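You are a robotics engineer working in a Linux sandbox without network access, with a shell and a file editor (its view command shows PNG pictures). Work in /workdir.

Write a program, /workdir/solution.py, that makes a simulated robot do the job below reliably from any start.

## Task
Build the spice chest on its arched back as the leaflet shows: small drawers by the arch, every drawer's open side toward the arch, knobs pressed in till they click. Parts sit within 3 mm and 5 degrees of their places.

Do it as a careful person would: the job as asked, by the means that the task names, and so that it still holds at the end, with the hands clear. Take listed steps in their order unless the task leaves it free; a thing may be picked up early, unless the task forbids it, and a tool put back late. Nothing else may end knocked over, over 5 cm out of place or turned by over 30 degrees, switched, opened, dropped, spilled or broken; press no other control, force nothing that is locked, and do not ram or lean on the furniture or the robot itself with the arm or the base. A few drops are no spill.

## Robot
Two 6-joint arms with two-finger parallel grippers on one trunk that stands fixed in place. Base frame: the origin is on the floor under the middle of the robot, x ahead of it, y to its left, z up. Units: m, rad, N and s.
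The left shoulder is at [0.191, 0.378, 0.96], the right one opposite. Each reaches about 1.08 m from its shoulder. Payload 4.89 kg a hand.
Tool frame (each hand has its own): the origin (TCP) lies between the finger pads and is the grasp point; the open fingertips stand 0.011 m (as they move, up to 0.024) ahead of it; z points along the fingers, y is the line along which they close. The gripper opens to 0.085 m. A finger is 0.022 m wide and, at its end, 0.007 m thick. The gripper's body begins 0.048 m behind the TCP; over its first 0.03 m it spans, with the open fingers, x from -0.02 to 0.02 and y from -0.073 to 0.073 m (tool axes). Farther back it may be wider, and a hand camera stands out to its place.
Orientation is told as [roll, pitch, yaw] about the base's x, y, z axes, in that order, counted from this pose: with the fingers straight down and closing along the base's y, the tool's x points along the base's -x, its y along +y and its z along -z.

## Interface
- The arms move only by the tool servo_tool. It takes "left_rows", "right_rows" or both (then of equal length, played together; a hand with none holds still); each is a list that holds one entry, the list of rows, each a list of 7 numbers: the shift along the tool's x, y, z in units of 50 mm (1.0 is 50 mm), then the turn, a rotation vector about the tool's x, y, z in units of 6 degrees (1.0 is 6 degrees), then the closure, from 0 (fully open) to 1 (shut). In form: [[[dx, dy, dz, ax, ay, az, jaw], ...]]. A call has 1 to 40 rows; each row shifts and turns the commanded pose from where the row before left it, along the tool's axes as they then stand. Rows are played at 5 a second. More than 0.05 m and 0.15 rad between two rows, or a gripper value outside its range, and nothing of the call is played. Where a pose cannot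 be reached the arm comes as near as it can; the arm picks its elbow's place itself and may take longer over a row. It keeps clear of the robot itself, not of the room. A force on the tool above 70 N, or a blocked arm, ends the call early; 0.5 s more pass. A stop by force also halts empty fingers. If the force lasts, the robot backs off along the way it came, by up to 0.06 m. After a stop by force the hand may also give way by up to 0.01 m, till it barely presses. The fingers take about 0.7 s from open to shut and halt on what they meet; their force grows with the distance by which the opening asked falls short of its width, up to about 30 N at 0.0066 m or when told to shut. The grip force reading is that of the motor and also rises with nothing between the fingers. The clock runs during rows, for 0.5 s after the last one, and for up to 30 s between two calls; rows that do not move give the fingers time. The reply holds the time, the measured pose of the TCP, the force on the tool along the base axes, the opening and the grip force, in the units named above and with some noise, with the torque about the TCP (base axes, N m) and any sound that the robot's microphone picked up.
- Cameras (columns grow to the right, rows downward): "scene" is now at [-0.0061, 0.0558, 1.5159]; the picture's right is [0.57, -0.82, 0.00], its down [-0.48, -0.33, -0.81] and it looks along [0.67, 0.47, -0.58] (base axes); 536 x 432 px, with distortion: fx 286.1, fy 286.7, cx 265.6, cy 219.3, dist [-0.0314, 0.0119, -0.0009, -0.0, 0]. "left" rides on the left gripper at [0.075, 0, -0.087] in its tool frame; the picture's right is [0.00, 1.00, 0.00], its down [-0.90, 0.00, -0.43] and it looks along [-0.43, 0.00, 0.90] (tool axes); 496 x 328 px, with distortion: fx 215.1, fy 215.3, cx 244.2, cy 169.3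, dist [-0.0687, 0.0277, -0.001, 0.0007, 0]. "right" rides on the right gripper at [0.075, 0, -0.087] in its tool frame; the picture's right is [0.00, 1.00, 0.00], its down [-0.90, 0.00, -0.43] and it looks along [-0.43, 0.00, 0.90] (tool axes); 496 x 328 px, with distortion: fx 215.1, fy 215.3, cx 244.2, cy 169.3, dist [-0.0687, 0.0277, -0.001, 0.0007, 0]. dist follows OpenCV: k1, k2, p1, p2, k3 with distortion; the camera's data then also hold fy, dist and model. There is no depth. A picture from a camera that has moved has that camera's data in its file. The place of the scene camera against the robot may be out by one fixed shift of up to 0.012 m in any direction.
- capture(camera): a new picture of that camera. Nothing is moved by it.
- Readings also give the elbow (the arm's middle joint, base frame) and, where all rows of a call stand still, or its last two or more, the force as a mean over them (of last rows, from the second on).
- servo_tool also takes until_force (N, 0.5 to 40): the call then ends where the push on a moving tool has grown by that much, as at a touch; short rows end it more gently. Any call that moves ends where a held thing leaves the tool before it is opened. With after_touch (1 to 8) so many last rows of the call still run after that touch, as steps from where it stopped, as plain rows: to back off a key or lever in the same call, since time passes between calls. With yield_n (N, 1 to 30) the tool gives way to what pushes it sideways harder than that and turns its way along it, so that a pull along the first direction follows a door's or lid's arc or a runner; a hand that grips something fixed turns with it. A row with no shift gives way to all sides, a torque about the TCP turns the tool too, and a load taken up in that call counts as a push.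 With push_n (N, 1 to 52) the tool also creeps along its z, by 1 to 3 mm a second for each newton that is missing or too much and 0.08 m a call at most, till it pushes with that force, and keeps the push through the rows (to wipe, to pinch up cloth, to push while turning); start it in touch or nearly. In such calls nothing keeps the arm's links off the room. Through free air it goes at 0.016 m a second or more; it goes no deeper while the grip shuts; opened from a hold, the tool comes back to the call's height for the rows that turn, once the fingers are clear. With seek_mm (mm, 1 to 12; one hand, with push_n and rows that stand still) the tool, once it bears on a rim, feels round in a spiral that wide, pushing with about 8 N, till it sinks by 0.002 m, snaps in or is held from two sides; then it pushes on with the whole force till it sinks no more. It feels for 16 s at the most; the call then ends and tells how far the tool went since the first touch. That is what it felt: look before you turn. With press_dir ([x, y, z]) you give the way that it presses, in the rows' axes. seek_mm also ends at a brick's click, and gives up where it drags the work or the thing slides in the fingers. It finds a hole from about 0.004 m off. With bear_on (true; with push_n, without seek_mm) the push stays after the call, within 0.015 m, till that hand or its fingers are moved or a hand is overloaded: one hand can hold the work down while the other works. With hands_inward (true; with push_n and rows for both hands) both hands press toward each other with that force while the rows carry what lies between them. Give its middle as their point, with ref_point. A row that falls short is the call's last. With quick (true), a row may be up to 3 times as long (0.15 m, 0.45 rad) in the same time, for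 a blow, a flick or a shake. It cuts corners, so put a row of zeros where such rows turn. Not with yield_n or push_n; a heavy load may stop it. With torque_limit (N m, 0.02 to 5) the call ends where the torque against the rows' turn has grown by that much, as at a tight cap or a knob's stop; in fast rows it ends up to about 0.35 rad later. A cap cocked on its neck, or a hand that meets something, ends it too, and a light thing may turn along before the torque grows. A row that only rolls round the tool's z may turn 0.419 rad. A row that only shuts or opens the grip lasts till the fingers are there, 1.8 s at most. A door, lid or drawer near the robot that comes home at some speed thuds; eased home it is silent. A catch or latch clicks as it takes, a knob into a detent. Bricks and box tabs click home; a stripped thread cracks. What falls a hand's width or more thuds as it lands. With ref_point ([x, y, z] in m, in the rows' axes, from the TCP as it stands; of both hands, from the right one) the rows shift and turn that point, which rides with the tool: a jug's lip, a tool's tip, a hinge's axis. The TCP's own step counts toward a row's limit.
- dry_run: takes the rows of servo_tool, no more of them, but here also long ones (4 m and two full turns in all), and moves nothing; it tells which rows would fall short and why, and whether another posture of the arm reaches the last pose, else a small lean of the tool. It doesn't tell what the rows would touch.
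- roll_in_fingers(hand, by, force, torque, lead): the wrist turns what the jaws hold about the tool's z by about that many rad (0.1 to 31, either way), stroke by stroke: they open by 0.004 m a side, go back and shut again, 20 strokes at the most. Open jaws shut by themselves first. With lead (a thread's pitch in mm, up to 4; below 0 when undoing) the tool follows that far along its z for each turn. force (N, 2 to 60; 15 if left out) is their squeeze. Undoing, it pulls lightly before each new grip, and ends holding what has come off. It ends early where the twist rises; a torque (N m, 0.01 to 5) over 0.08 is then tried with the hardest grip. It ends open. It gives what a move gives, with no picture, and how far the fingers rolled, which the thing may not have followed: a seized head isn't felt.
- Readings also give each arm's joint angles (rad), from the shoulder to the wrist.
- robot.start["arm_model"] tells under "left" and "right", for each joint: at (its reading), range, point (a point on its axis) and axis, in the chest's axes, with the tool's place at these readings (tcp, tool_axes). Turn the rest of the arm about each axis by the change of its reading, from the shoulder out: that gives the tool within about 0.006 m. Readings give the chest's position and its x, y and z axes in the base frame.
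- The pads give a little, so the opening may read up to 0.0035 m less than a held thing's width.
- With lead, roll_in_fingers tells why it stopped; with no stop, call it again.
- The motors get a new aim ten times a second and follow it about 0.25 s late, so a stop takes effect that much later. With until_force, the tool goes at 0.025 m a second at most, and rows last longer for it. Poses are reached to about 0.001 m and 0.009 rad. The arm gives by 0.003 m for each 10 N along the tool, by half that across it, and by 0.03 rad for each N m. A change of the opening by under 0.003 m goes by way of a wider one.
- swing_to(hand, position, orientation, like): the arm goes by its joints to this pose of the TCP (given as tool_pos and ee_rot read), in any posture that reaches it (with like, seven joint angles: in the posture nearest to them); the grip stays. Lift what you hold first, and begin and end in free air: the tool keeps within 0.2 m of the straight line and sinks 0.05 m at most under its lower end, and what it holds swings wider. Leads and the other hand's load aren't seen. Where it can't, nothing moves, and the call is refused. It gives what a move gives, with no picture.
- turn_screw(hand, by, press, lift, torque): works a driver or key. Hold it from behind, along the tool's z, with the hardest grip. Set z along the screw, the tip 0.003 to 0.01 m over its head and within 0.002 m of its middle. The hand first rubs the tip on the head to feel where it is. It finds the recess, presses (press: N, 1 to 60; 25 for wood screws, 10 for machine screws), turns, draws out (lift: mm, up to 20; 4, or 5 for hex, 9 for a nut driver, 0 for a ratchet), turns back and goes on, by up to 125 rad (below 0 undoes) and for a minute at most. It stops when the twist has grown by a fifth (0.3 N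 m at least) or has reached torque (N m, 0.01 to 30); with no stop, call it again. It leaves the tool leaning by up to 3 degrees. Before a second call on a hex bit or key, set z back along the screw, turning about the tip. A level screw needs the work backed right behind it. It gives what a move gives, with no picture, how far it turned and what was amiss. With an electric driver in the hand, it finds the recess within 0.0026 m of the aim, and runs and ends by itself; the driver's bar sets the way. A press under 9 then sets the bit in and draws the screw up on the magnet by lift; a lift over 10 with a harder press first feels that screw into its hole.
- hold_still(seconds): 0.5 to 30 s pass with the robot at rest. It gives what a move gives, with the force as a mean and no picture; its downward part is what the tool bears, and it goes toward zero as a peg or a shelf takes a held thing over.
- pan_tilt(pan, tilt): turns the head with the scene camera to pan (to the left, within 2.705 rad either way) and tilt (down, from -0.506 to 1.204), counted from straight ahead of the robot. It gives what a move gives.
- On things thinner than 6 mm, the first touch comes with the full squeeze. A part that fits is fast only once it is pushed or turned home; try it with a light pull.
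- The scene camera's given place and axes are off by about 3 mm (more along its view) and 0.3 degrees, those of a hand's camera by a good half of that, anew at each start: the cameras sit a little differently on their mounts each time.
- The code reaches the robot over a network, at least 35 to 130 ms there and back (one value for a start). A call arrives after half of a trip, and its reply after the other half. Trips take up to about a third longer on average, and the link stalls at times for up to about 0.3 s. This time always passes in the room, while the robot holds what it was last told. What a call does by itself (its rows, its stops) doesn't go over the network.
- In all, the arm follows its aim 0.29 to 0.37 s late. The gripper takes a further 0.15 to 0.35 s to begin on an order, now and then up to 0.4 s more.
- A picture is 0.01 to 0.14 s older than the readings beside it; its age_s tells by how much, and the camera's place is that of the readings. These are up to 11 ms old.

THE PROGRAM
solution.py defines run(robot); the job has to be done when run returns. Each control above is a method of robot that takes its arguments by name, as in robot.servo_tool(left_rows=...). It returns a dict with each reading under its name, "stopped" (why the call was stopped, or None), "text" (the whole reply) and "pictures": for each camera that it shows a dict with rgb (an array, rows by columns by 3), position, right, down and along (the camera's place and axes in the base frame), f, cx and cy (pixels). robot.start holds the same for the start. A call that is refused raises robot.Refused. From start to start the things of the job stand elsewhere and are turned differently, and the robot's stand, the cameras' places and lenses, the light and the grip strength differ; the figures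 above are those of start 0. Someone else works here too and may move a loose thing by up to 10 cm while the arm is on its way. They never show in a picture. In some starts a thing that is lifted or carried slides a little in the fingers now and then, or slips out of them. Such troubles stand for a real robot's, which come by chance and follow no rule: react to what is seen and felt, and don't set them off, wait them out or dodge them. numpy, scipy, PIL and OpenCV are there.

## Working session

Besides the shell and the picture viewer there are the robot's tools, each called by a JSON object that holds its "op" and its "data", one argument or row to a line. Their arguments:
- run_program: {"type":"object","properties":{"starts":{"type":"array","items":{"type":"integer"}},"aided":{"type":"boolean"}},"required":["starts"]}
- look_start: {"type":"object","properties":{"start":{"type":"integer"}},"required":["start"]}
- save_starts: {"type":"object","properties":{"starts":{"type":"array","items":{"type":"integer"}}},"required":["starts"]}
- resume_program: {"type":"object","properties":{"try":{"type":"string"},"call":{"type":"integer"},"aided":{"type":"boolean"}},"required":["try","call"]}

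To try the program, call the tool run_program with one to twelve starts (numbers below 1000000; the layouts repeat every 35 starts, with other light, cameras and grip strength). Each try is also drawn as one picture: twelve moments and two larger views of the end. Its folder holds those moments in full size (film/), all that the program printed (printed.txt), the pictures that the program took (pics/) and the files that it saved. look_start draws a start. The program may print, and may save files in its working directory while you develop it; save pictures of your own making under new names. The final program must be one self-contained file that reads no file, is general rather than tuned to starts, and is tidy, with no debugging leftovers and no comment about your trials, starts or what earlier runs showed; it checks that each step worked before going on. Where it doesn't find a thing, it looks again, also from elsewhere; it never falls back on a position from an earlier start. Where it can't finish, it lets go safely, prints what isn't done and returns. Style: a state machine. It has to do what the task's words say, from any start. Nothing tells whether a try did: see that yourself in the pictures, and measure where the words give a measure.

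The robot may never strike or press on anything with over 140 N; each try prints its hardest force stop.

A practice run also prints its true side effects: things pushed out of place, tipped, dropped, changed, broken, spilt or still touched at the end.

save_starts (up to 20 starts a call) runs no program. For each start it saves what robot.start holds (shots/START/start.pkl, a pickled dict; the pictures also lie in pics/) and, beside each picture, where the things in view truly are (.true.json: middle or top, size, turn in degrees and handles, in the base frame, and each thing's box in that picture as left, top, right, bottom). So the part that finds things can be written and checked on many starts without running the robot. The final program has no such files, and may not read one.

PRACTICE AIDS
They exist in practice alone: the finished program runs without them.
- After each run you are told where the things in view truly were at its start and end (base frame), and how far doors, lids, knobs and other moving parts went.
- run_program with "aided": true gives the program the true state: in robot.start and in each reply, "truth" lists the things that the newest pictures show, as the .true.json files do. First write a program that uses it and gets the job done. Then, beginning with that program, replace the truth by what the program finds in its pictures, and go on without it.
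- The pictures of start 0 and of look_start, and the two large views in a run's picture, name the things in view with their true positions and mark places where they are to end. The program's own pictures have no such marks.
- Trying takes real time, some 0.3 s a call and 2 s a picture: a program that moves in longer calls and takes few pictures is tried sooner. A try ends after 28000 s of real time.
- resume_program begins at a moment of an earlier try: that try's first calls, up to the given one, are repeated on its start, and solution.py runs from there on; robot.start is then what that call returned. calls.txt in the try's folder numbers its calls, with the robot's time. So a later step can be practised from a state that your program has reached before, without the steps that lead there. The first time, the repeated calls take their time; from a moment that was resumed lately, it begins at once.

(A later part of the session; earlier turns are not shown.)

```bash
cd /workdir && ls dev/src && wc -l dev/src/* && cat dev/src/10* dev/src/20* dev/src/30*
```

```text
10_geometry.py
20_parts.py
30_arms.py
40_views.py
50_fitting.py
60_bench.py
65_strays.py
70_finding.py
80_grasps.py
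90_job.py
   156 dev/src/10_geometry.py
   206 dev/src/20_parts.py
   209 dev/src/30_arms.py
    80 dev/src/40_views.py
   130 dev/src/50_fitting.py
   164 dev/src/60_bench.py
   105 dev/src/65_strays.py
   304 dev/src/70_finding.py
   221 dev/src/80_grasps.py
   548 dev/src/90_job.py
  2123 total
import functools
import itertools
from collections import Counter, namedtuple

import cv2
import numpy as np
from scipy.linalg import block_diag
from scipy.optimize import linear_sum_assignment
from scipy.spatial.transform import Rotation

# --------------------------------------------------------------------------------------
# Geometry. A pose is a 4 x 4 matrix; a box is a pose and three half sizes.
# --------------------------------------------------------------------------------------

MM = 0.001
X, Y, UP = np.eye(3)
SIGNS = np.array(list(itertools.product((-1.0, 1.0), repeat=3)))


def norm(v):
    return np.linalg.norm(v, axis=-1)


def unit(v):
    v = np.asarray(v, float)
    return v / np.maximum(norm(v), 1e-12)[..., None]


def turn(vector):
    return cv2.Rodrigues(np.asarray(vector, float))[0]


def rotvec(R):
    return Rotation.from_matrix(R[:3, :3]).as_rotvec()


def pose(p=(0, 0, 0), R=np.eye(3)):
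    T = np.eye(4)
    T[:3, :3], T[:3, 3] = R, p
    return T


def flat_pose(x, y, z, yaw=0.0):
    return pose((x, y, z), turn(UP * yaw))


def spun(T, angle):
    return T @ flat_pose(0, 0, 0, angle)


def inv(T):
    return pose(-T[:3, :3].T @ T[:3, 3], T[:3, :3].T)


def apply(T, points):
    return np.asarray(points) @ T[:3, :3].T + T[:3, 3]


def local(T, points):
    return (np.asarray(points) - T[:3, 3]) @ T[:3, :3]


def shifted(T, by):
    return pose(T[:3, 3] + by, T[:3, :3])


def at_height(T, z):
    return shifted(T, UP * (z - T[2, 3]))


def turned_about(T, point, vector):
    return pose(point, turn(vector)) @ pose(-np.asarray(point)) @ T


def heading(v):
    return float(np.arctan2(v[1], v[0]))


def direction(azimuth):
    return np.array([np.cos(azimuth), np.sin(azimuth), 0.0])


def wrap(angle):
    return (angle + np.pi) % (2 * np.pi) - np.pi


def angle_between(a, b):
    return float(np.arccos(np.clip(unit(a) @ unit(b), -1, 1)))


def cross(a, b):
    return np.array([a[1] * b[2] - a[2] * b[1], a[2] * b[0] - a[0] * b[2], a[0] * b[1] - a[1] * b[0]])


def swing(a, b):
    """The shortest rotation vector that takes direction a to direction b."""
    return unit(cross(a, b)) * angle_between(a, b)


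def axes(z, y):
    """The rotation with this z axis and with its y axis as near to y as may be."""
    z = unit(z)
    x = unit(cross(y, z))
    return np.column_stack([x, cross(z, x), z])


def bar(a, b, half_x, half_y, y=Y):
    """The box that runs from point a to point b."""
    a, b = np.asarray(a, float), np.asarray(b, float)
    return pose((a + b) / 2, axes(b - a, y)), np.array([half_x, half_y, norm(b - a) / 2])


def moved_boxes(T, boxes):
    return [(T @ B, half) for B, half in boxes]


def corners(boxes):
    return np.vstack([apply(T, SIGNS * half) for T, half in boxes])


def box_points(boxes, spacing):
    """Points that cover the faces of the boxes."""
    out = []
    for T, half in boxes:
        ticks = [np.linspace(-1, 1, int(np.ceil(2 * h / spacing)) + 1) for h in half]
        grid = np.stack(np.meshgrid(*ticks), -1).reshape(-1, 3)
        out.append(apply(T, grid[np.abs(grid).max(1) > 0.999] * half))
    return np.vstack(out)


def clearance(boxes, others, enough=0.05):
    """The least gap between two sets of boxes, by separating axes; negative in overlap."""
    if not boxes or not others:
        return enough
    (A, a), (B, b) = (map(np.array, zip(*group)) for group in (boxes, others))
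    i, j = np.nonzero(norm(A[:, None, :3, 3] - B[:, :3, 3]) < norm(a)[:, None] + norm(b) + enough)
    U, V = A[i, :3, :3], B[j, :3, :3]
    skew = np.cross(U[..., None], V[:, :, None], axis=1).reshape(-1, 3, 9) + 1e-9
    ways = unit(np.concatenate([U, V, skew], 2).transpose(0, 2, 1))
    apart = np.abs(ways @ (A[i] - B[j])[:, :3, 3:])
    gaps = apart - np.abs(ways @ U) @ a[i, :, None] - np.abs(ways @ V) @ b[j, :, None]
    return gaps.max(1).min(initial=enough)


def hidden(eye, points, boxes):
    """Which points lie well within a box, or have one between them and the eye."""
    if not boxes:
        return np.zeros(len(points), bool)
    T, half = map(np.array, zip(*boxes))
    start = T[:, :3, :3].transpose(0, 2, 1) @ (np.transpose(points) - T[:, :3, 3:])
    ray = T[:, :3, :3].transpose(0, 2, 1) @ (eye[:, None] - T[:, :3, 3:]) - start + 1e-12
    middle, within = -start / ray, (half[..., None] - 0.3 * MM) / np.abs(ray)
    enter, leave = (middle - within).max(1), (middle + within).min(1)
    return ((enter < leave) & (leave * norm(eye - points) > 2 * MM) & (enter < 1)).any(0)


# --------------------------------------------------------------------------------------
# The parts. A part's frame lies in its middle: x along it, z up as it sits in the chest,
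# and grooves, sockets or the open side toward +y. The chest's frame lies on the back's
# upper face, midway between the dowels, with y toward the arch.
# --------------------------------------------------------------------------------------

DEPTH = 70 * MM  # of the carcass, its boards and the drawers
BACK_THICKNESS = 9 * MM
DOWEL_X, DOWEL_Y, DOWEL_HEIGHT = 100 * MM, 31 * MM, 12 * MM
RACK_FLOOR, RACK_HEIGHT = 6 * MM, 16 * MM
BEVEL_HEIGHT, BEVEL_WIDTH = 4, 1.5  # mm
STEM_LENGTH, KNOB_HEAD = 10 * MM, 9 * MM  # the head's middle lies so far above the knob's


def rectangle(half_x, half_y):
    return [(-half_x, half_y), (-half_x, -half_y), (half_x, -half_y), (half_x, half_y)]


def hole(x, y, radius):
    return [(x + radius * np.cos(a), y - radius * np.sin(a)) for a in np.arange(12) * np.pi / 6]


class Shape:
    """A part's bounding box and its edges, sampled to points. Sizes are given in mm."""

    def __init__(self, name, material, size, middle=(0, 0, 0)):
        self.name, self.material = name, material
        self.half = np.array(size) * MM / 2
        self.boxes = [(pose(np.array(middle) * MM), self.half)]
        # For each sample: its point, the edge's direction, then for both faces that meet
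        # there the normal and the way across the face to its far edge.
        self.edges = np.zeros((0, 6, 3))

    def edges_from(self, eye):
        return self.edges

    def add_edge(self, a, b, *faces):
        count = max(1, round(norm(b - a) / 3))
        for t in (np.arange(count) + 0.5) / count:
            row = [(a + t * (b - a)) * MM, unit(b - a), faces[0], faces[1] * MM, faces[2], faces[3] * MM]
            self.edges = np.concatenate([self.edges, [row]])

    def add_prism(self, outline, low, high, top=True, bottom=True, uprights=True):
        """An upright prism; the outline runs with the wood on its left."""
        points = np.column_stack([outline, np.zeros(len(outline))])
        for a, b, c in zip(points, np.roll(points, -1, 0), np.roll(points, -2, 0)):
            out, next_out = cross(unit(b - a), UP), cross(unit(c - b), UP)
            if top:
                self.add_edge(a + high * UP, b + high * UP, UP, -9 * out, out, (low - high) * UP)
            if bottom:
                self.add_edge(a + low * UP, b + low * UP, -UP, -9 * out, out, (high - low) * UP)
            if uprights and cross(out, next_out)[2] > 0.5:
                self.add_edge(b + low * UP, b + high * UP, out, a - b, next_out, c - b)
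        return self

    def add_bevel(self, end):
        """The upper (+1) or lower (-1) end of a box that is bevelled all round there."""
        half = self.half / MM
        points = np.column_stack([rectangle(*half[:2]), np.full(4, end * (half[2] - BEVEL_HEIGHT))])
        for a, b in zip(points, np.roll(points, -1, 0)):
            out = cross(unit(b - a), UP)
            slope = end * BEVEL_HEIGHT * UP - BEVEL_WIDTH * out
            normal = unit(BEVEL_HEIGHT * out + end * BEVEL_WIDTH * UP)
            self.add_edge(a, b, out, -9 * end * UP, normal, 3 * slope)
            self.add_edge(a + slope, b + slope, end * UP, -9 * out, normal, -3 * slope)
        return self


class Turned(Shape):
    """A part turned on a lathe; its edges are its outline as it shows from the eye."""

    def __init__(self, name, material, profile):
        z, radius = np.array(profile, float).T
        super().__init__(name, material, (2 * radius.max(), 2 * radius.max(), np.ptp(z)))
        self.z = np.linspace(z[0], z[-1], 61) * MM
        self.radius = np.interp(self.z, z * MM, radius * MM)

    def edges_from(self, eye):
        sight = unit(eye)
        aside = unit(cross(UP, sight) + 1e-9)
        upward, onward = cross(sight, aside), cross(UP, aside)
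        sine, cosine = upward[2], np.copysign(max(abs(sight[2]), 0.07), sight[2])
        middle, extent = self.z * sine, self.radius * abs(cosine)
        low, high = (middle - extent).min(), (middle + extent).max()
        levels = low + (high - low) * (1 - np.cos(np.linspace(0.08, np.pi - 0.08, 22))) / 2
        offsets = (levels[:, None] - middle) / cosine
        widths = np.sqrt(np.maximum(self.radius ** 2 - offsets ** 2, 0))
        widest = np.arange(len(levels)), widths.argmax(1)
        spine = np.outer(self.z[widest[1]], UP) + np.outer(offsets[widest], onward)
        flank = np.outer(widths[widest], aside)
        points = np.vstack([spine + flank, (spine - flank)[::-1]])
        inward = unit(np.cross(sight, np.roll(points, -1, 0) - np.roll(points, 1, 0)))
        front = np.broadcast_to(sight, points.shape)
        return np.stack([points, np.cross(inward, sight), front, 9 * MM * inward, -front, 9 * MM * inward], 1)


def board_shape(name, length, shoulders, thickness, notches=(), end=0):
    """Notches are (middle, width at the face, width at the bottom, depth)."""
    outline = rectangle(shoulders / 2, thickness / 2)
    for x, mouth, bottom, deep in sorted(notches, reverse=True):
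        y = thickness / 2
        outline += [(x + mouth / 2, y), (x + bottom / 2, y - deep), (x - bottom / 2, y - deep), (x - mouth / 2, y)]
    shape = Shape(name, "cherry", (length, thickness, 70))
    shape.add_prism(outline, -35, 35, uprights=end < thickness)
    if end:
        shape.add_prism(rectangle(length / 2, end / 2), -31, 31, top=False, bottom=False)
    return shape


def box_shape(name, size, holes, bevel=0):
    x, y, z = np.array(size) / 2
    shape = Shape(name, "pine", size).add_prism(rectangle(x, y), bevel - z, z, bottom=not bevel)
    for at in holes:
        shape.add_prism(hole(at, 0, 4.8), -z, z, bottom=False, uprights=False)
    return shape.add_bevel(-1) if bevel else shape


def back_shape():
    radius = (106 ** 2 + 34 ** 2) / (2 * 34)
    angles = np.linspace(1, -1, 25) * np.arcsin(106 / radius)
    arch = [(radius * np.sin(a), 110 - radius * (1 - np.cos(a))) for a in angles]
    shape = Shape("arched back", "cherry", (212, 186, 9), middle=(0, 17, -4.5))
    shape.add_prism([(-106, -76), (106, -76)] + arch, -9, 0, uprights=False)
    for x, y in rectangle(DOWEL_X, DOWEL_Y):
        shape.boxes.append(bar((x, y, 0), (x, y, DOWEL_HEIGHT), 3 * MM, 3 * MM))
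    return shape.add_prism(hole(0, 94, 4.8), -9, 0, bottom=False, uprights=False)


GROOVES = [(x, 8.6, 8.6, 3) for x in (-32.67, 32.67)]
BACK = back_shape()
SIDE = board_shape("side", 152, 152, 12, [(-62, 7.6, 10.8, 6), (0, 10.6, 10.6, 4), (62, 7.6, 10.8, 6)])
SIDE.add_prism(hole(-31, 0, 3.4), -35, -20, top=False, uprights=False)
SIDE.add_prism(hole(31, 0, 3.4), -35, -20, top=False, uprights=False)
PLAIN = board_shape("plain dovetailed board", 199, 187, 12, end=10)
GROOVED = board_shape("grooved dovetailed board", 199, 187, 12, GROOVES, end=10)
SHELF = board_shape("shelf", 195, 191, 10, GROOVES, end=10)
DIVIDER = Shape("divider", "cherry", (56, 8, 70)).add_prism(rectangle(28, 4), -31, 31, top=False, bottom=False)
DIVIDER.add_bevel(1).add_bevel(-1)
WIDE = box_shape("wide drawer", (186, 50, 70), [0], BEVEL_HEIGHT)
SMALL = box_shape("small drawer", (56, 50, 70), [0], BEVEL_HEIGHT)
BLOCK = box_shape("knob block", (190, 48, 22), [-67.5, -22.5, 22.5, 67.5])
KNOB = Turned("knob", "walnut", [(-15, 3.7), (-13, 4.5), (-5.2, 4.5), (-5, 7.5), (-1.5, 5.4), (2, 5.4),
                                 (5.5, 9.8), (9, 10.5), (12.5, 10), (14.2, 7.5), (15, 3)])
BOARDS = (SIDE, PLAIN, GROOVED, SHELF, DIVIDER)
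DRAWERS = (WIDE, SMALL)
# The ways round that a part's box looks the same: as it is, and turned over about x, y and z.
FLIPS = [np.diag([*signs, 1.0]) for signs in ((1, 1, 1), (1, -1, -1), (-1, 1, -1), (-1, -1, 1))]
WRONG_FLIPS = {SIDE: [1, 2, 3], GROOVED: [1, 3], SHELF: [1, 3], WIDE: [1, 2, 3], SMALL: [1, 2, 3]}

# entry: how far above home the part engages; touch: the push (N) that it takes without turning in the fingers
Place = namedtuple("Place", "shape x y z spins entry touch")
QUARTER = np.pi / 2
DRAWER_PLACES = [Place(SMALL, x * 65.33 * MM, 30.5 * MM, DEPTH / 2, (0,), DEPTH, 4) for x in (-1, 1, 0)]
DRAWER_PLACES.append(Place(WIDE, 0, -30.5 * MM, DEPTH / 2, (0,), DEPTH, 2.5))
LEAFLET = [Place(SIDE, DOWEL_X, 0, DEPTH / 2, (QUARTER,), DOWEL_HEIGHT, 8),
           Place(SIDE, -DOWEL_X, 0, DEPTH / 2, (-QUARTER,), DOWEL_HEIGHT, 8),
           Place(PLAIN, 0, -62 * MM, DEPTH / 2, (0, np.pi), DEPTH, 2.5),
           Place(GROOVED, 0, 62 * MM, DEPTH / 2, (np.pi,), DEPTH, 2.5),
           Place(SHELF, 0, 0, DEPTH / 2, (0,), DEPTH, 2.5),
           *(Place(DIVIDER, x * 32.67 * MM, 30.5 * MM, DEPTH / 2, (QUARTER, -QUARTER), DEPTH, 4) for x in (-1, 1)),
           *DRAWER_PLACES,
           *(Place(KNOB, drawer.x, drawer.y, DEPTH + KNOB.half[2] - STEM_LENGTH,
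                   tuple(np.arange(16) * np.pi / 8), STEM_LENGTH, 4) for drawer in DRAWER_PLACES)]
KIT = Counter([BACK, BLOCK] + [place.shape for place in LEAFLET])


def place_poses(back_pose, place):
    return [back_pose @ flat_pose(place.x, place.y, place.z, spin) for spin in place.spins]


class Part:
    """A shape and where it was last seen. It moves with its carrier: a hand or the back."""

    def __init__(self, shape, T):
        self.shape, self.offset, self.carrier = shape, T, None
        self.evidence = np.zeros(len(FLIPS))  # for each way round that it may be

    @property
    def T(self):
        return self.carrier.T @ self.offset if self.carrier else self.offset

    @T.setter
    def T(self, T):
        self.offset = inv(self.carrier.T) @ T if self.carrier else T

    def ride(self, carrier):
        self.carrier, self.T = carrier, self.T

    @property
    def p(self):
        return self.T[:3, 3]

    @property
    def boxes(self):
        return moved_boxes(self.T, self.shape.boxes)

    @property
    def certainty(self):
        """How much more speaks for the part being this way round than any wrong one."""
        return self.evidence[0] - self.evidence[WRONG_FLIPS.get(self.shape, [])].max(initial=-np.inf)


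def boxes_of(parts, *but):
    return [box for part in parts if part not in but for box in part.boxes]


# --------------------------------------------------------------------------------------
# The arms: kinematics, the room that they take up, and motion.
# --------------------------------------------------------------------------------------

OPEN = 0.085
FINGERS_DOWN = np.diag([-1.0, 1.0, -1.0])
CAMERA_ALONG = unit([-0.4297, 0, 0.903])
CAMERA = pose((0.075, 0, -0.087), np.column_stack([Y, cross(CAMERA_ALONG, Y), CAMERA_ALONG]))
CLEAR_SIGHT = unit([-0.24, 0, 0.97])  # tool axes: the middle of what the fingers leave free
LINKS = 6  # the last of an arm's boxes, which stand for its links
ROW_SHIFT, ROW_TURN = 0.05, np.radians(6)


def fingertip(width):
    """How far the fingertips stand ahead of the TCP at this opening."""
    return min(0.024, np.sqrt(0.0572 ** 2 - (width / 2 - 0.005) ** 2) - 0.0321)


@functools.lru_cache(maxsize=None)
def hand_boxes(width):
    """The gripper, its camera and the wrist, in the tool frame."""
    tip, gap = fingertip(width), width / 2
    boxes = [bar((0, 0, -0.062), (0, 0, -0.1), 0.036, 0.045),
             bar((0, 0, -0.1), (0, 0, -0.2), 0.04, 0.04),
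             (CAMERA @ pose((0, 0, -0.014)), np.array([0.03, 0.018, 0.014]))]
    elbow = 0.056 + 0.25 * gap, -0.055 - 0.55 * gap
    links = [((gap + 0.0038, tip), (gap + 0.0038, tip - 0.038), 0.011, 0.0038),
             ((gap + 0.009, tip - 0.016), (gap + 0.016, tip - 0.05), 0.0135, 0.005),
             ((gap + 0.015, tip - 0.036), (gap + 0.015, tip - 0.058), 0.018, 0.015),
             ((gap + 0.008, tip - 0.045), (0.013, -0.083), 0.0195, 0.007),
             ((gap + 0.024, tip - 0.048), elbow, 0.0135, 0.009),
             (elbow, (0.03, -0.092), 0.0135, 0.009)]
    for side in (-1, 1):
        for a, b, half_x, half_y in links:
            boxes.append(bar((0, side * a[0], a[1]), (0, side * b[0], b[1]), half_x, half_y))
    return boxes


class Arm:
    """One arm with its hand; its link lengths come from the robot's own arm model."""

    def __init__(self, rig, name):
        self.rig, self.name = rig, name
        self.jaw = 0.0
        self.mount = np.eye(4)  # correction of the hand camera's given place
        model = rig.readings["arm_model"][name]
        point, axis, tcp = (np.array(model[key]) for key in ("point", "axis", "tcp"))
        across = axis[1]
        self.base = point[0] + rig.readings["chest position"]
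        self.upper = norm(np.cross(point[3] - point[1], across))
        self.fore = norm(np.cross(point[4] - point[3], across))
        self.wrist = abs((tcp - point[5]) @ axis[5])
        self.tool = abs((tcp - point[5]) @ axis[6])
        self.offset = (point[5] - point[0]) @ across

    def read(self, what):
        return self.rig.readings[f"{self.name}_{what}"]

    @property
    def T(self):
        R = Rotation.from_euler("xyz", self.read("ee_rot")).as_matrix()
        return pose(self.read("tool_pos"), R @ FINGERS_DOWN)

    @property
    def width(self):
        return self.read("gripper_width")

    @property
    def other(self):
        return self.rig.right if self is self.rig.left else self.rig.left

    def bearing(self, point):
        return heading(np.asarray(point) - self.base)

    def wrist_frame(self, p, z):
        """The wrist's centre, the normal of the arm's plane and the last link but one."""
        centre = p - self.tool * z
        d = centre - self.base
        azimuth = heading(d) - np.arcsin(np.clip(self.offset / np.hypot(d[0], d[1]), -1, 1))
        across = direction(azimuth + np.pi / 2)
        return centre, across, unit(cross(z, across))

    def posture(self, T):
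        """Spare reach (m), the last joint's angle, and nearness to the wrist's singularity."""
        z = T[:3, 2]
        centre, across, link = self.wrist_frame(T[:3, 3], z)
        stretch = norm(centre - self.wrist * link - self.offset * across - self.base)
        spin = np.arctan2(cross(link, T[:3, 0]) @ z, -link @ T[:3, 0])
        return self.upper + self.fore - stretch, spin, abs(z @ across)

    def reaches(self, T, spare=0.008, askew=0.8):
        left, spin, singular = self.posture(T)
        return spare <= left < 0.5 and abs(spin) < 2.93 and singular < askew

    def within_reach(self, T, spare=0.012):
        """The pose, drawn toward the shoulder as far as it must be."""
        return shifted(T, -1.2 * max(0, spare - self.posture(T)[0]) * direction(self.bearing(T[:3, 3])))

    def boxes(self, T=None, width=None):
        """The hand and the arm's links in the base frame."""
        T = self.T if T is None else T
        width = self.width if width is None else width
        z = T[:3, 2]
        centre, across, link = self.wrist_frame(T[:3, 3], z)
        knuckle = centre - self.wrist * link
        inward = self.offset * across
        span = knuckle - inward - self.base
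        d = norm(span)
        along = (d * d + self.upper ** 2 - self.fore ** 2) / (2 * d)
        rise = np.sqrt(max(self.upper ** 2 - along ** 2, 0))
        elbow = self.base + unit(span) * along + cross(unit(span), across) * rise
        return moved_boxes(T, hand_boxes(round(width, 3))) + [
            bar(centre + 0.06 * z, centre - 0.06 * z, 0.042, 0.042, link),
            bar(centre, knuckle - 0.06 * link, 0.042, 0.042, across),
            bar(knuckle, knuckle - 1.4 * inward, 0.042, 0.042, UP),
            bar(knuckle - inward, elbow, 0.045, 0.045, across),
            bar(elbow - 0.4 * inward, elbow + 1.5 * inward, 0.062, 0.062, UP),
            bar(elbow + inward, self.base + inward, 0.058, 0.058, across)]

    def line(self, A, B, step):
        """Poses from A to B, at most one row apart; the last joint stays within its range."""
        spin_a, spin_b = self.posture(A)[1], self.posture(B)[1]
        tilt = swing(A[:3, 2], B[:3, 2])

        def between(t):
            p, z = A[:3, 3] * (1 - t) + B[:3, 3] * t, turn(tilt * t) @ A[:3, 2]
            x = turn(-z * (spin_a * (1 - t) + spin_b * t)) @ -self.wrist_frame(p, z)[2]
            return pose(p, axes(z, cross(z, x)))

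        count = max(1, int(np.ceil(norm(B[:3, 3] - A[:3, 3]) / step)))
        while True:
            poses = [between(i / count) for i in range(count + 1)]
            worst = max(norm(rotvec(inv(a) @ b)) for a, b in zip(poses, poses[1:]))
            if worst <= 0.14 or count > 400:
                return poses[1:]
            count = max(count + 1, int(count * worst / 0.14))

    def path(self, goals, step=0.045):
        poses = [self.T]
        for goal in goals:
            poses += self.line(poses[-1], goal, step)
        return poses

    def rows(self, goals, step=0.045):
        poses = self.path(goals, step)
        steps = [inv(a) @ b for a, b in zip(poses, poses[1:])]
        return [[*(D[:3, 3] / ROW_SHIFT).tolist(), *(rotvec(D) / ROW_TURN).tolist(), self.jaw]
                for D in steps]

    def still(self, count):
        return [[0.0] * 6 + [self.jaw]] * count

    def move(self, *goals, step=0.045, rest=0, **options):
        """Goes through the goals in straight lines. Tells why it was stopped, or None."""
        return self.rig.play({self: self.rows(goals, step) + self.still(rest)}, **options)

    def settle(self, goal, points=((0, 0, 0),), within=0.7 * MM, tries=4):
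        """Corrects the pose till these points of the tool frame are over their places."""
        for _ in range(tries):
            error = apply(goal, points) - apply(self.T, points)
            if norm(error * (1, 1, 0.5)).max() < within:
                break
            self.move(goal)

    def set_jaw(self, width):
        self.jaw = float(np.clip(1 - width / OPEN, 0, 1))

    def grip(self, width):
        self.set_jaw(width)
        self.rig.play({self: self.still(2)})

    def looking(self, target, distance, azimuth, elevation):
        """The tool pose whose camera sees the target along this azimuth, downward by elevation."""
        pitch = elevation - np.arctan2(CLEAR_SIGHT[2], -CLEAR_SIGHT[0])
        R = turn(UP * azimuth) @ turn(Y * pitch) @ FINGERS_DOWN
        return pose(target - R @ (distance * CLEAR_SIGHT + CAMERA[:3, 3]), R)


class Rig:
    """The robot: both arms, the cameras and the newest readings."""

    def __init__(self, robot):
        self.robot, self.readings = robot, robot.start
        self.heard = ""
        self.left, self.right = Arm(self, "left"), Arm(self, "right")
        self.arms = (self.left, self.right)

    def play(self, rows, **options):
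        """Plays the rows of one or both arms. Tells why it was stopped, or None."""
        count = max(map(len, rows.values()))
        rows = {arm: own + arm.still(count - len(own)) for arm, own in rows.items()}
        for first in range(0, count, 40):
            call = {f"{arm.name}_rows": [own[first:first + 40]] for arm, own in rows.items()}
            self.readings = self.robot.servo_tool(**call, **options)
            self.heard += str(self.readings.get("heard", ""))
            if self.readings["stopped"]:
                break
        return self.readings["stopped"]

    def views(self):
        return [self.view(arm) for arm in self.arms]

    def view(self, arm=None):
        """A new picture from this arm's hand camera, or from the scene camera."""
        camera = arm.name if arm else "scene"
        picture = self.robot.capture(camera=camera)["pictures"][camera]
        return View(picture, arm, self.left.boxes() + self.right.boxes())
```

```bash
cd /workdir && cat dev/src/40* dev/src/50*
```

```text
# --------------------------------------------------------------------------------------
# Pictures.
# --------------------------------------------------------------------------------------

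def ramp(value, low, high):
    return np.clip((value - low) / (high - low), 0, 1)


class View:
    """A picture with its camera, what the robot hides in it, and a map of each material."""

    def __init__(self, picture, arm, robot_boxes):
        self.arm = arm
        self.rgb = np.asarray(picture["rgb"], np.float32)
        self.linear = (self.rgb / 255) ** 2.2
        self.size = np.array(self.rgb.shape[1::-1])
        self.focal = np.array([picture["f"], picture.get("fy", picture["f"])])
        self.centre = np.array([picture["cx"], picture["cy"]])
        self.distortion = np.array(picture.get("dist", np.zeros(5)), float)
        self.given = pose(picture["position"], axes(picture["along"], picture["down"]))
        if arm:
            self.given = arm.T @ CAMERA
        self.free = 1 - self.cover(robot_boxes, 3)
        red, green, blue = np.log(cv2.GaussianBlur(self.rgb, (0, 0), 0.6) + 6).transpose(2, 0, 1)
        warmth = red - green - 0.4 * (green - blue)
        self.maps = {
            "cherry": ramp(warmth, 0.1, 0.22),
            "walnut": ramp(warmth, 0.03, 0.13) * ramp(-red, -5.4, -5.15),
            "pine": ramp(green, 4.4, 4.8) * ramp(-warmth, -0.2, -0.1) * ramp(red - green, -0.05, -0.01),
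        }

    @property
    def T(self):
        return self.given @ self.arm.mount if self.arm else self.given

    @property
    def eye(self):
        return self.T[:3, 3]

    def pixels(self, q):
        """Pixels of points given in the camera's own frame."""
        depth = np.maximum(q[..., 2], 1e-4)
        x, y = q[..., 0] / depth, q[..., 1] / depth
        shrink = np.minimum(1, 4 / np.sqrt(x * x + y * y + 1e-12))
        x, y = x * shrink, y * shrink
        r = np.minimum(x * x + y * y, 3)
        k1, k2, p1, p2, k3 = self.distortion
        gain = 1 + r * (k1 + r * (k2 + r * k3))
        u = x * gain + 2 * p1 * x * y + p2 * (r + 2 * x * x)
        v = y * gain + 2 * p2 * x * y + p1 * (r + 2 * y * y)
        return np.stack([u, v], -1) * self.focal + self.centre

    def project(self, points):
        return self.pixels(local(self.T, points))

    def rays(self, uv):
        """The directions, in the base frame, in which these pixels look."""
        flat = cv2.undistortPoints(((uv - self.centre) / self.focal).reshape(-1, 1, 2), np.eye(3), self.distortion)
        return unit(np.insert(flat.reshape(uv.shape), 2, 1, -1)) @ self.T[:3, :3].T

    def cover(self, boxes, grow):
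        """A picture that is 1 where the boxes show, grown by so many pixels."""
        mask = np.zeros(self.rgb.shape[:2], np.uint8)
        for box in boxes:
            q = local(self.T, box_points([box], box[1].max() / 2))
            uv = self.pixels(q[q[:, 2] > 0.015])
            if len(uv) > 2:
                cv2.fillConvexPoly(mask, cv2.convexHull(uv.round().astype(np.int32)), 1)
        return cv2.dilate(mask, np.ones((2 * grow + 1,) * 2, np.uint8)).astype(np.float32)


def sample(image, uv, smooth=cv2.INTER_LINEAR):
    """The image's values at these pixels; 0 outside of it."""
    values = np.zeros(uv.shape[:-1] + image.shape[2:], image.dtype)
    for first in range(0, len(uv), 30000):
        where, out = uv[first:first + 30000].astype(np.float32), values[first:first + 30000]
        out[:] = cv2.remap(image, where.reshape(len(where), -1, 2), None, smooth).reshape(out.shape)
    return values


# --------------------------------------------------------------------------------------
# Fitting the parts' edges to pictures.
# --------------------------------------------------------------------------------------

EDGE_NOISE = 1.0  # pixels
VIEW_SPREAD = np.diag(np.repeat([0.3 * MM, 0.001], 3))
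MOUNT_SPREAD = np.diag(np.repeat([3 * MM, 0.005], 3))


def visible_edges(part, view, blockers):
    """The part's edge samples that show clearly: points, pixels, normals, inward signs."""
    edges = part.shape.edges_from(local(part.T, view.eye)) @ part.T[:3, :3].T
    points = edges[:, 0] + part.p
    uv = view.project(points)
    facing = np.einsum("nfk,nk->nf", edges[:, (2, 4)], unit(view.eye - points)) > 0
    faint = facing.all(1) & ((edges[:, 2] * edges[:, 4]).sum(1) > 0.8)
    keep = facing.any(1) & ~faint & (uv > 6).all(1) & (uv < view.size - 7).all(1)
    edges, points, uv, facing = edges[keep], points[keep], uv[keep], facing[keep]
    if not len(points):
        return points, uv, uv, np.zeros(0)
    along = view.project(points + MM * edges[:, 1]) - uv
    normal = unit(along)[:, ::-1] * (1, -1)
    across = view.project(points[:, None] + edges[:, (3, 5)]) - uv[:, None]
    breadth = np.einsum("nfk,nk->nf", across, normal) * facing
    sliver = ((np.abs(breadth) > 0.3) & (np.abs(breadth) < 2.2)).any(1)
    widest = breadth[np.arange(len(uv)), np.abs(breadth).argmax(1)]
    end_on = np.abs((edges[:, 1] * unit(view.eye - points)).sum(1)) > 0.95
    blockers = list(blockers) + part.boxes * (part.shape is not KNOB)
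    keep = ~sliver & ~end_on & (sample(view.free, uv) > 0.99) & ~hidden(view.eye, points, blockers)
    return points[keep], uv[keep], normal[keep], np.sign(widest[keep])


def find_edges(view, material, uv, normal, inward, reach):
    """How far along each normal the picture's edge lies, and how clear it is (0 to 1)."""
    steps = np.arange(-reach - 2, reach + 2.1, 0.5)
    line = uv[:, None] + steps[:, None] * normal[:, None]
    aside = 0.6 * normal[:, None, ::-1] * (1, -1)
    profile = sum(sample(view.linear, line + s * aside, cv2.INTER_CUBIC) for s in (-1, 1)) / 2
    slope = norm(profile[:, 2:] - profile[:, :-2])
    level = np.maximum(profile, 0) + 0.004
    contrast = norm((level[:, 6:] - level[:, :-6]) / (level[:, 6:] + level[:, :-6]))
    before, here, after = slope[:, 1:-3], slope[:, 2:-2], slope[:, 3:-1]
    behind = line[:, 3:-3] + 2 * (inward[:, None] * normal)[:, None]
    wood = sample(view.maps[material], behind)
    clear = ramp(contrast, 0.07, 0.35) * (0.25 + 0.75 * wood) * ((here >= before) & (here > after))
    best = np.arange(len(uv)), (clear * np.exp(-0.5 * (steps[3:-3] / reach) ** 2)).argmax(1)
    bend = np.minimum(before[best] - 2 * here[best] + after[best], -1e-9)
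    return steps[3:-3][best[1]] + np.clip(0.25 * (before[best] - after[best]) / bend, -0.5, 0.5), clear[best]


def small_motion(v):
    return pose(v[:3], turn(v[3:]))


def fit(loose, views, fixed=(), blockers=(), reaches=(5, 3, 1.5, 1.5), calibrate=()):
    """Moves parts till their edges lie on those in the pictures.

    `loose` maps each part to how far it may be off. `fixed` parts steady the pictures and
    their carriers. The cameras of the arms in `calibrate` are refitted as well.
    """
    parts = list(loose) + list(fixed)
    spreads = {**loose, **dict.fromkeys(views, VIEW_SPREAD), **dict.fromkeys(calibrate, MOUNT_SPREAD)}
    column = {thing: np.arange(6 * i, 6 * i + 6) for i, thing in enumerate(spreads)}
    total = np.zeros(6 * len(spreads))
    for reach in reaches:
        terms = []
        for view, part in itertools.product(views, parts):
            points, uv, normal, inward = visible_edges(part, view, [*blockers, *boxes_of(parts, part)])
            if len(points) < 4:
                continue
            q = local(view.T, points)
            pull = np.einsum("nak,nk->na", view.pixels(q[:, None] + 1e-5 * np.eye(3)) - uv[:, None], normal) / 1e-5
            slopes = dict.fromkeys((view, view.arm), -np.hstack([pull, np.cross(q, pull)]))
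            pull = pull @ view.T[:3, :3].T
            for body in loose.keys() & {part, part.carrier}:
                slopes[body] = np.hstack([pull, np.cross(points - body.p, pull)])
            things = [thing for thing in slopes if thing in column]
            terms.append((np.concatenate([column[thing] for thing in things]),
                          np.hstack([slopes[thing] @ spreads[thing] for thing in things]),
                          *find_edges(view, part.shape.material, uv, normal, inward, reach)))
        change = np.zeros(len(total))
        for scale in (1, 0.5, 0.3, 0.25):
            H, b = np.eye(len(total)), -total
            for own, J, offset, clear in terms:
                weight = clear / (1 + ((J @ change[own] - offset) / (scale * reach)) ** 2) ** 2 / EDGE_NOISE ** 2
                H[np.ix_(own, own)] += (J.T * weight) @ J
                b[own] += J.T @ (weight * offset)
            change = np.linalg.solve(H, b)
        for part in loose:
            total[column[part]] += change[column[part]]
            part.T = pose(part.p) @ small_motion(loose[part] @ change[column[part]]) @ pose(-part.p) @ part.T
        for arm in calibrate:
            total[column[arm]] += change[column[arm]]
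            arm.mount = arm.mount @ small_motion(MOUNT_SPREAD @ change[column[arm]])


class Support(namedtuple("Support", "share count")):
    """The share of a part's visible edge samples that the pictures bear out, and their number."""

    @property
    def score(self):
        return (self.share - 0.45) * self.count


def support(part, views, blockers=()):
    hits = []
    for view in views:
        points, uv, normal, inward = visible_edges(part, view, blockers)
        if len(points):
            offset, clear = find_edges(view, part.shape.material, uv, normal, inward, 1.5)
            hits += list(ramp(clear, 0, 0.5) * ramp(-np.abs(offset), -1.5, -0.5))
    return Support(float(sum(hits) / (len(hits) + 3)), len(hits))


def on_bench(shift=0.02, lift=1.5 * MM, tilt=0.004):
    """How far a part that stands on something level may be off."""
    return np.diag([shift, shift, lift, tilt, tilt, 10 * shift])


def anyhow():
    """How far a part that lies or leans in any way may be off."""
    return on_bench(0.02, 0.02, 0.2)


def in_hand(arm):
    """How far a part between two flat pads may be off."""
    R = arm.T[:3, :3]
    return block_diag(R, R) @ np.diag([3 * MM, 0.4 * MM, 3 * MM, 0.01, 0.05, 0.008])
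```

```bash
cd /workdir && cat dev/src/60* dev/src/65*
```

```text
# --------------------------------------------------------------------------------------
# The bench: what is known of the things on it, and moving the arms among them.
# --------------------------------------------------------------------------------------

ROOM = 12 * MM  # kept free around a travelling hand and its load


class Trouble(Exception):
    """A step did not work out."""


class Bench:
    def __init__(self, rig):
        self.rig = rig
        self.frame = np.eye(4)  # on the table top amid the kit, with x away from the robot
        self.parts = []  # all that was found, be it loose, in a hand or built in
        self.rack = []  # its box, once it is known
        self.outline = np.zeros((0, 3))  # points that are known to lie over the table
        self.unseen = []  # boxes over what has not been looked at yet

    @property
    def back(self):
        return next((part for part in self.parts if part.shape is BACK), None)

    @property
    def z(self):
        return self.frame[2, 3]

    @property
    def missing(self):
        return KIT - Counter(part.shape for part in self.parts)

    @property
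    def built(self):
        return self.carried_by(self.back) if self.back else []

    def loose(self, *shapes):
        return [part for part in self.carried_by(None) if part.shape in shapes]

    def carried_by(self, carrier):
        return [part for part in self.parts if part.carrier is carrier]

    def others(self, *parts):
        return boxes_of(self.parts, *parts)

    def add(self, part):
        self.parts.append(part)
        self.outline = np.vstack([self.outline, corners(part.boxes[:1])])

    def on_table(self, points, margin):
        hull = cv2.convexHull(self.outline[:, :2].astype(np.float32))
        return all(cv2.pointPolygonTest(hull, (float(x), float(y)), True) > margin for x, y, _ in points)

    def surroundings(self):
        """The table, the rack, and fences behind and beside the kit, where other things stand."""
        points = local(self.frame, np.vstack([self.outline, self.frame[:3, 3]]))
        low, high = points.min(0), points.max(0)
        fences = [(pose((0.1, 0, -0.05)), np.array([0.33, 1.2, 0.05])),
                  (pose((high[0] + 0.185, 0, 0)), np.array([0.1, 1.2, 0.3])),
                  (pose((0, max(high[1], 0.35) + 0.35, 0)), np.array([1, 0.1, 1]))]
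        return moved_boxes(self.frame, fences) + self.rack + self.unseen

    def obstacles(self, arm, but=()):
        return self.surroundings() + self.others(*self.carried_by(arm), *but)

    def body(self, arm, T):
        """The arm and its load with the tool at T; an empty hand is as open as it was told to be."""
        load = [Part(part.shape, T @ part.offset) for part in self.carried_by(arm)]
        return arm.boxes(T, arm.width if load else OPEN * (1 - arm.jaw)) + boxes_of(load)

    def route(self, arm, goal):
        """Waypoints to the goal that keep clear of everything, or None."""
        if clearance(self.body(arm, goal), arm.other.boxes()) < ROOM:
            return None
        start, obstacles = arm.T, self.obstacles(arm) + arm.other.boxes()
        ends = [(T[:3, 3], clearance(self.body(arm, T), obstacles) - MM) for T in (start, goal)]

        def free(T):
            needed = min([ROOM] + [room for p, room in ends if norm(T[:3, 3] - p) < 0.06])
            return arm.reaches(T, 0, 0.88) and clearance(self.body(arm, T), obstacles) > needed

        def clear(A, B):
            return all(map(free, arm.line(A, B, 0.025)))

        def around(T):
            inward, away = -direction(arm.bearing(T[:3, 3])), direction(heading((T - arm.other.T)[:3, 3]))
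            top = max(start[2, 3], goal[2, 3]) - T[2, 3]
            shifts = [UP * (top + lift) + inward * by
                      for lift, by in ((0, 0), (0.04, 0), (0, 0.1), (0.1, 0), (0.1, 0.15), (0.2, 0), (0.25, 0.2))]
            shifts += [0.1 * away, 0.12 * (away + inward), 0.1 * (away + UP), -0.1 * T[:3, 2]]
            return [T] + [arm.within_reach(shifted(T, shift)) for shift in shifts]

        if clear(start, goal):
            return [goal]
        ways = itertools.product([T for T in around(start) if clear(start, T)],
                                 [T for T in around(goal) if clear(T, goal)], [goal])
        ways = sorted(ways, key=lambda way: norm(np.diff([T[:3, 3] for T in (start, *way)], axis=0)).sum())
        return next((way for way in ways if clear(*way[:2])), None)

    def follow(self, arm, goal, rest=0):
        """Takes the hand to the goal if there is a free way, and tells whether there was."""
        route = self.route(arm, goal)
        step = 0.03 if self.carried_by(arm) else 0.045
        if route and (arm.move(*route, step=step, rest=rest) or norm(arm.T[:3, 3] - goal[:3, 3]) > 0.015):
            raise Trouble(f"the {arm.name} arm was stopped on its way")
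        return bool(route)

    def go(self, arm, goal, rest=0):
        """Takes the hand to the goal; empty hands draw back first if they have to."""
        for in_the_way in ((), (arm.other,), (arm, arm.other)):
            self.park(*(hand for hand in in_the_way if not self.carried_by(hand)))
            if self.follow(arm, goal, rest):
                return
        raise Trouble(f"there is no free way for the {arm.name} arm")

    def park(self, *arms):
        """Takes each hand to its own side; one with a load stays over the table."""
        for arm in arms:
            point = apply(self.frame, (-0.05, 0.3 if arm is self.rig.left else -0.3, 0.2))
            goal = pose(point, turn(UP * arm.bearing(point)) @ FINGERS_DOWN)
            if not self.carried_by(arm):
                goal = at_height(pose(arm.base - 0.5 * goal[:3, 0], goal[:3, :3]), self.z + 0.3)
            if norm(goal[:3, 3] - arm.T[:3, 3]) > 0.02:
                self.follow(arm, arm.within_reach(goal))

    def vantage(self, arm, target, distance, azimuths, elevation, avoid=()):
        """The free pose whose view of the target is most like the one asked for, or None."""
        avoid = list(avoid) + (arm.other.boxes() if self.carried_by(arm.other) else [])
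        obstacles, blockers = self.obstacles(arm) + avoid, self.others() + avoid
        changes = itertools.product(np.arange(-8, 9) * 0.25, (0, -0.15, 0.15, -0.35, 0.35, -0.6), (1, 1.3, 1.7))
        for aside, steeper, farther in sorted(changes, key=lambda c: abs(c[0]) + 2 * abs(c[1]) + 1.5 * c[2]):
            for azimuth in azimuths:
                T = arm.looking(target, distance * farther, azimuth + aside, elevation + steeper)
                if (arm.reaches(T, 0.015) and not hidden((T @ CAMERA)[:3, 3], [target], blockers)[0]
                        and clearance(arm.boxes(T, OPEN), obstacles) > 1.5 * ROOM):
                    return T
        return None

    def look(self, arm, target, distance, azimuths, elevation, avoid=()):
        """Takes an open hand's camera to a vantage. Gives its view in a list, which may be empty."""
        T = self.vantage(arm, target, distance, azimuths, elevation, avoid)
        if T is None:
            return []
        arm.set_jaw(OPEN)
        self.go(arm, T, rest=1)
        return [self.rig.view(arm)]

    def look_round(self, target, distance, askew):
        """Views of the target from three sides."""
        arm, views = self.free_arm(target), []
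        if norm((arm.other.T[:3, 3] - target)[:2]) < 0.2:
            self.park(arm.other)
        for azimuth, elevation in ((-0.7, 0.9), (0, 1.25), (0.7, 0.9)):
            views += self.look(arm, target, distance, [arm.bearing(target) + azimuth + askew], elevation)
        return views

    def nearest_arm(self, point):
        return min(self.rig.arms, key=lambda arm: norm(arm.base - point))

    def free_arm(self, point):
        arm = self.nearest_arm(point)
        return arm.other if self.carried_by(arm) else arm


# --------------------------------------------------------------------------------------
# Guessing the pose of a box-like part that lies anyhow, from its straight edges.
# --------------------------------------------------------------------------------------

BOX_EDGES = np.array([pair for pair in itertools.combinations(range(8), 2) if pair[0] ^ pair[1] in (1, 2, 4)])
SLANTS = 12


def spaced(ends, count):
    """Points spread evenly between pairs of ends."""
    t = (np.arange(count)[:, None] + 0.5) / count
    return ends[..., :1, :] * (1 - t) + ends[..., 1:, :] * t


def slant(ends):
    run = ends[..., 1, :] - ends[..., 0, :]
    return np.arctan2(run[..., 1], run[..., 0]) * SLANTS / np.pi


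class Sketch:
    """The straight edges of one material in a picture that no known part accounts for."""

    def __init__(self, view, material, known):
        self.view, wood = view, view.maps[material]
        ends = [np.zeros((0, 2, 2))]
        for image in (16 * np.sqrt(view.rgb[..., 0]), 16 * np.sqrt(view.rgb[..., 2]), 120 * wood):
            large = cv2.resize(image.astype(np.uint8), None, fx=2, fy=2, interpolation=cv2.INTER_CUBIC)
            lines = cv2.createLineSegmentDetector(cv2.LSD_REFINE_STD, 0.6, 0.6, 1.0).detect(large)[0]
            if lines is not None:
                ends.append(lines.reshape(-1, 2, 2) / 2 - 0.25)
        ends = np.vstack(ends)
        unexplained = view.free * cv2.dilate(wood, np.ones((5, 5)))
        for part in known:
            for u, v in visible_edges(part, view, boxes_of(known, part))[1]:
                cv2.circle(unexplained, (round(u), round(v)), 2, 0, -1)
        self.ends = ends[(norm(ends[:, 1] - ends[:, 0]) > 9) & (sample(unexplained, spaced(ends, 9)).mean(1) > 0.4)]
        drawn = np.ones((SLANTS,) + wood.shape, np.uint8)
        for (a, b), k in zip(self.ends.round().astype(int).tolist(), np.floor(slant(self.ends)).astype(int)):
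            cv2.line(drawn[k % SLANTS], a, b, 0)
            cv2.line(drawn[(k + 1) % SLANTS], a, b, 0)
        self.distance = np.minimum([cv2.distanceTransform(layer, cv2.DIST_L2, 3) for layer in drawn], 99)

    def bears_out(self, ends, blur):
        """The share of each line, given by its ends' pixels, that runs along an edge of the sketch."""
        u, v = np.moveaxis(np.clip(spaced(ends, 5).round().astype(int), 0, self.view.size - 1), -1, 0)
        return np.exp(-0.5 * (self.distance[slant(ends).round().astype(int)[..., None] % SLANTS, v, u] / blur) ** 2).mean(-1)


def lines_in_space(sketches, centre, radius, floor, count):
    """The ends of the straight edges on which the sketches agree best."""
    lines = [np.zeros((0, 2, 3))]
    for a, b in itertools.permutations([sketch for sketch in sketches if len(sketch.ends)], 2):
        rays, others = a.view.rays(a.ends), b.view.rays(b.ends)
        normals = np.cross(others[:, 0], others[:, 1])
        depths = normals @ (b.view.eye - a.view.eye) / (rays @ normals.T + 1e-12)
        ends = (a.view.eye + depths.transpose(2, 0, 1)[..., None] * rays).reshape(-1, 2, 3)
        within = (norm(ends[..., :2] - centre[:2]) < radius) & (np.abs(ends[..., 2] - floor - 0.095) < 0.1)
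        ends = ends[within.all(1) & (np.abs(norm(ends[:, 1] - ends[:, 0]) - 0.11) < 0.095)]
        lines.append(ends[b.bears_out(b.view.project(ends), 1.2) > 0.5])
    lines = np.vstack(lines)
    agreed = sum(sketch.bears_out(sketch.view.project(lines), 1.2) ** 2 for sketch in sketches)
    lines, best = lines[np.argsort(-agreed - 8 * np.minimum(norm(lines[:, 1] - lines[:, 0]), 0.06))], []
    while len(lines) and len(best) < count:
        a, b = lines[0]
        best.append((a, b))
        lines = lines[norm(np.cross(lines - a, unit(b - a))).max(1) > 3 * MM]
    return best


def boxes_along(a, b, half):
    """Poses of a box with these half sizes that has one of its edges along the line from a to b."""
    way, length = unit(b - a), norm(b - a)
    rolls = Rotation.from_rotvec(np.outer(np.arange(60) * np.pi / 30, way)).as_matrix() @ axes(way, UP + 1e-3)
    for k, side, end in itertools.product(range(3), (1, -1), (1, 0, -1)):
        own = np.roll(half, -k - 1)
        if own[2] > max(0.02, length / 2 - 4 * MM):
            poses = np.tile(np.eye(4), (len(rolls), 1, 1))
            poses[:, :3, :3] = np.roll(rolls, k + 1, 2)
            poses[:, :3, 3] = (a + b) / 2 + rolls @ (own[0], side * own[1], end * (own[2] - length / 2))
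            yield from poses


def match_box(shape, views, centre, radius, floor, count, known):
    """The likeliest poses of a part that may lie or lean in any way."""
    sketches = [Sketch(view, shape.material, known) for view in views]
    lines = lines_in_space(sketches, centre, radius, floor, 30)
    poses = np.reshape([T for a, b in lines for T in boxes_along(a, b, shape.half)], (-1, 4, 4))
    poses = poses[poses[:, 2, 3] - np.abs(poses[:, 2, :3]) @ shape.half > floor - 6 * MM]
    points = poses[:, None, :3, 3] + (SIGNS * shape.half) @ poses[:, :3, :3].transpose(0, 2, 1)
    faces = SIGNS[BOX_EDGES].mean(1)
    score = np.zeros(len(poses))
    for sketch in sketches:
        uv = sketch.view.project(points)
        eye = np.einsum("nk,nka->na", sketch.view.eye - poses[:, :3, 3], poses[:, :3, :3])
        weight = (faces * eye[:, None] > shape.half).any(2) * np.sqrt((faces == 0) @ shape.half)
        wood = sample(sketch.view.maps[shape.material], 0.65 * uv + 0.35 * uv.mean(1, keepdims=True)).mean(1)
        score += wood * (weight * sketch.bears_out(uv[:, BOX_EDGES], 2.5)).sum(1) / (weight.sum(1) + 1e-9)
    best = []
    for T in poses[np.argsort(-score)[:400]]:
        alike = any(norm(D[:3, 3]) < 0.012 and np.abs(D.diagonal()).min() > 0.97 for D in (inv(T) @ B for B in best))
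        if len(best) < count and not alike and clearance([(T, shape.half)], boxes_of(known)) > -8 * MM:
            best.append(T)
    return best
```

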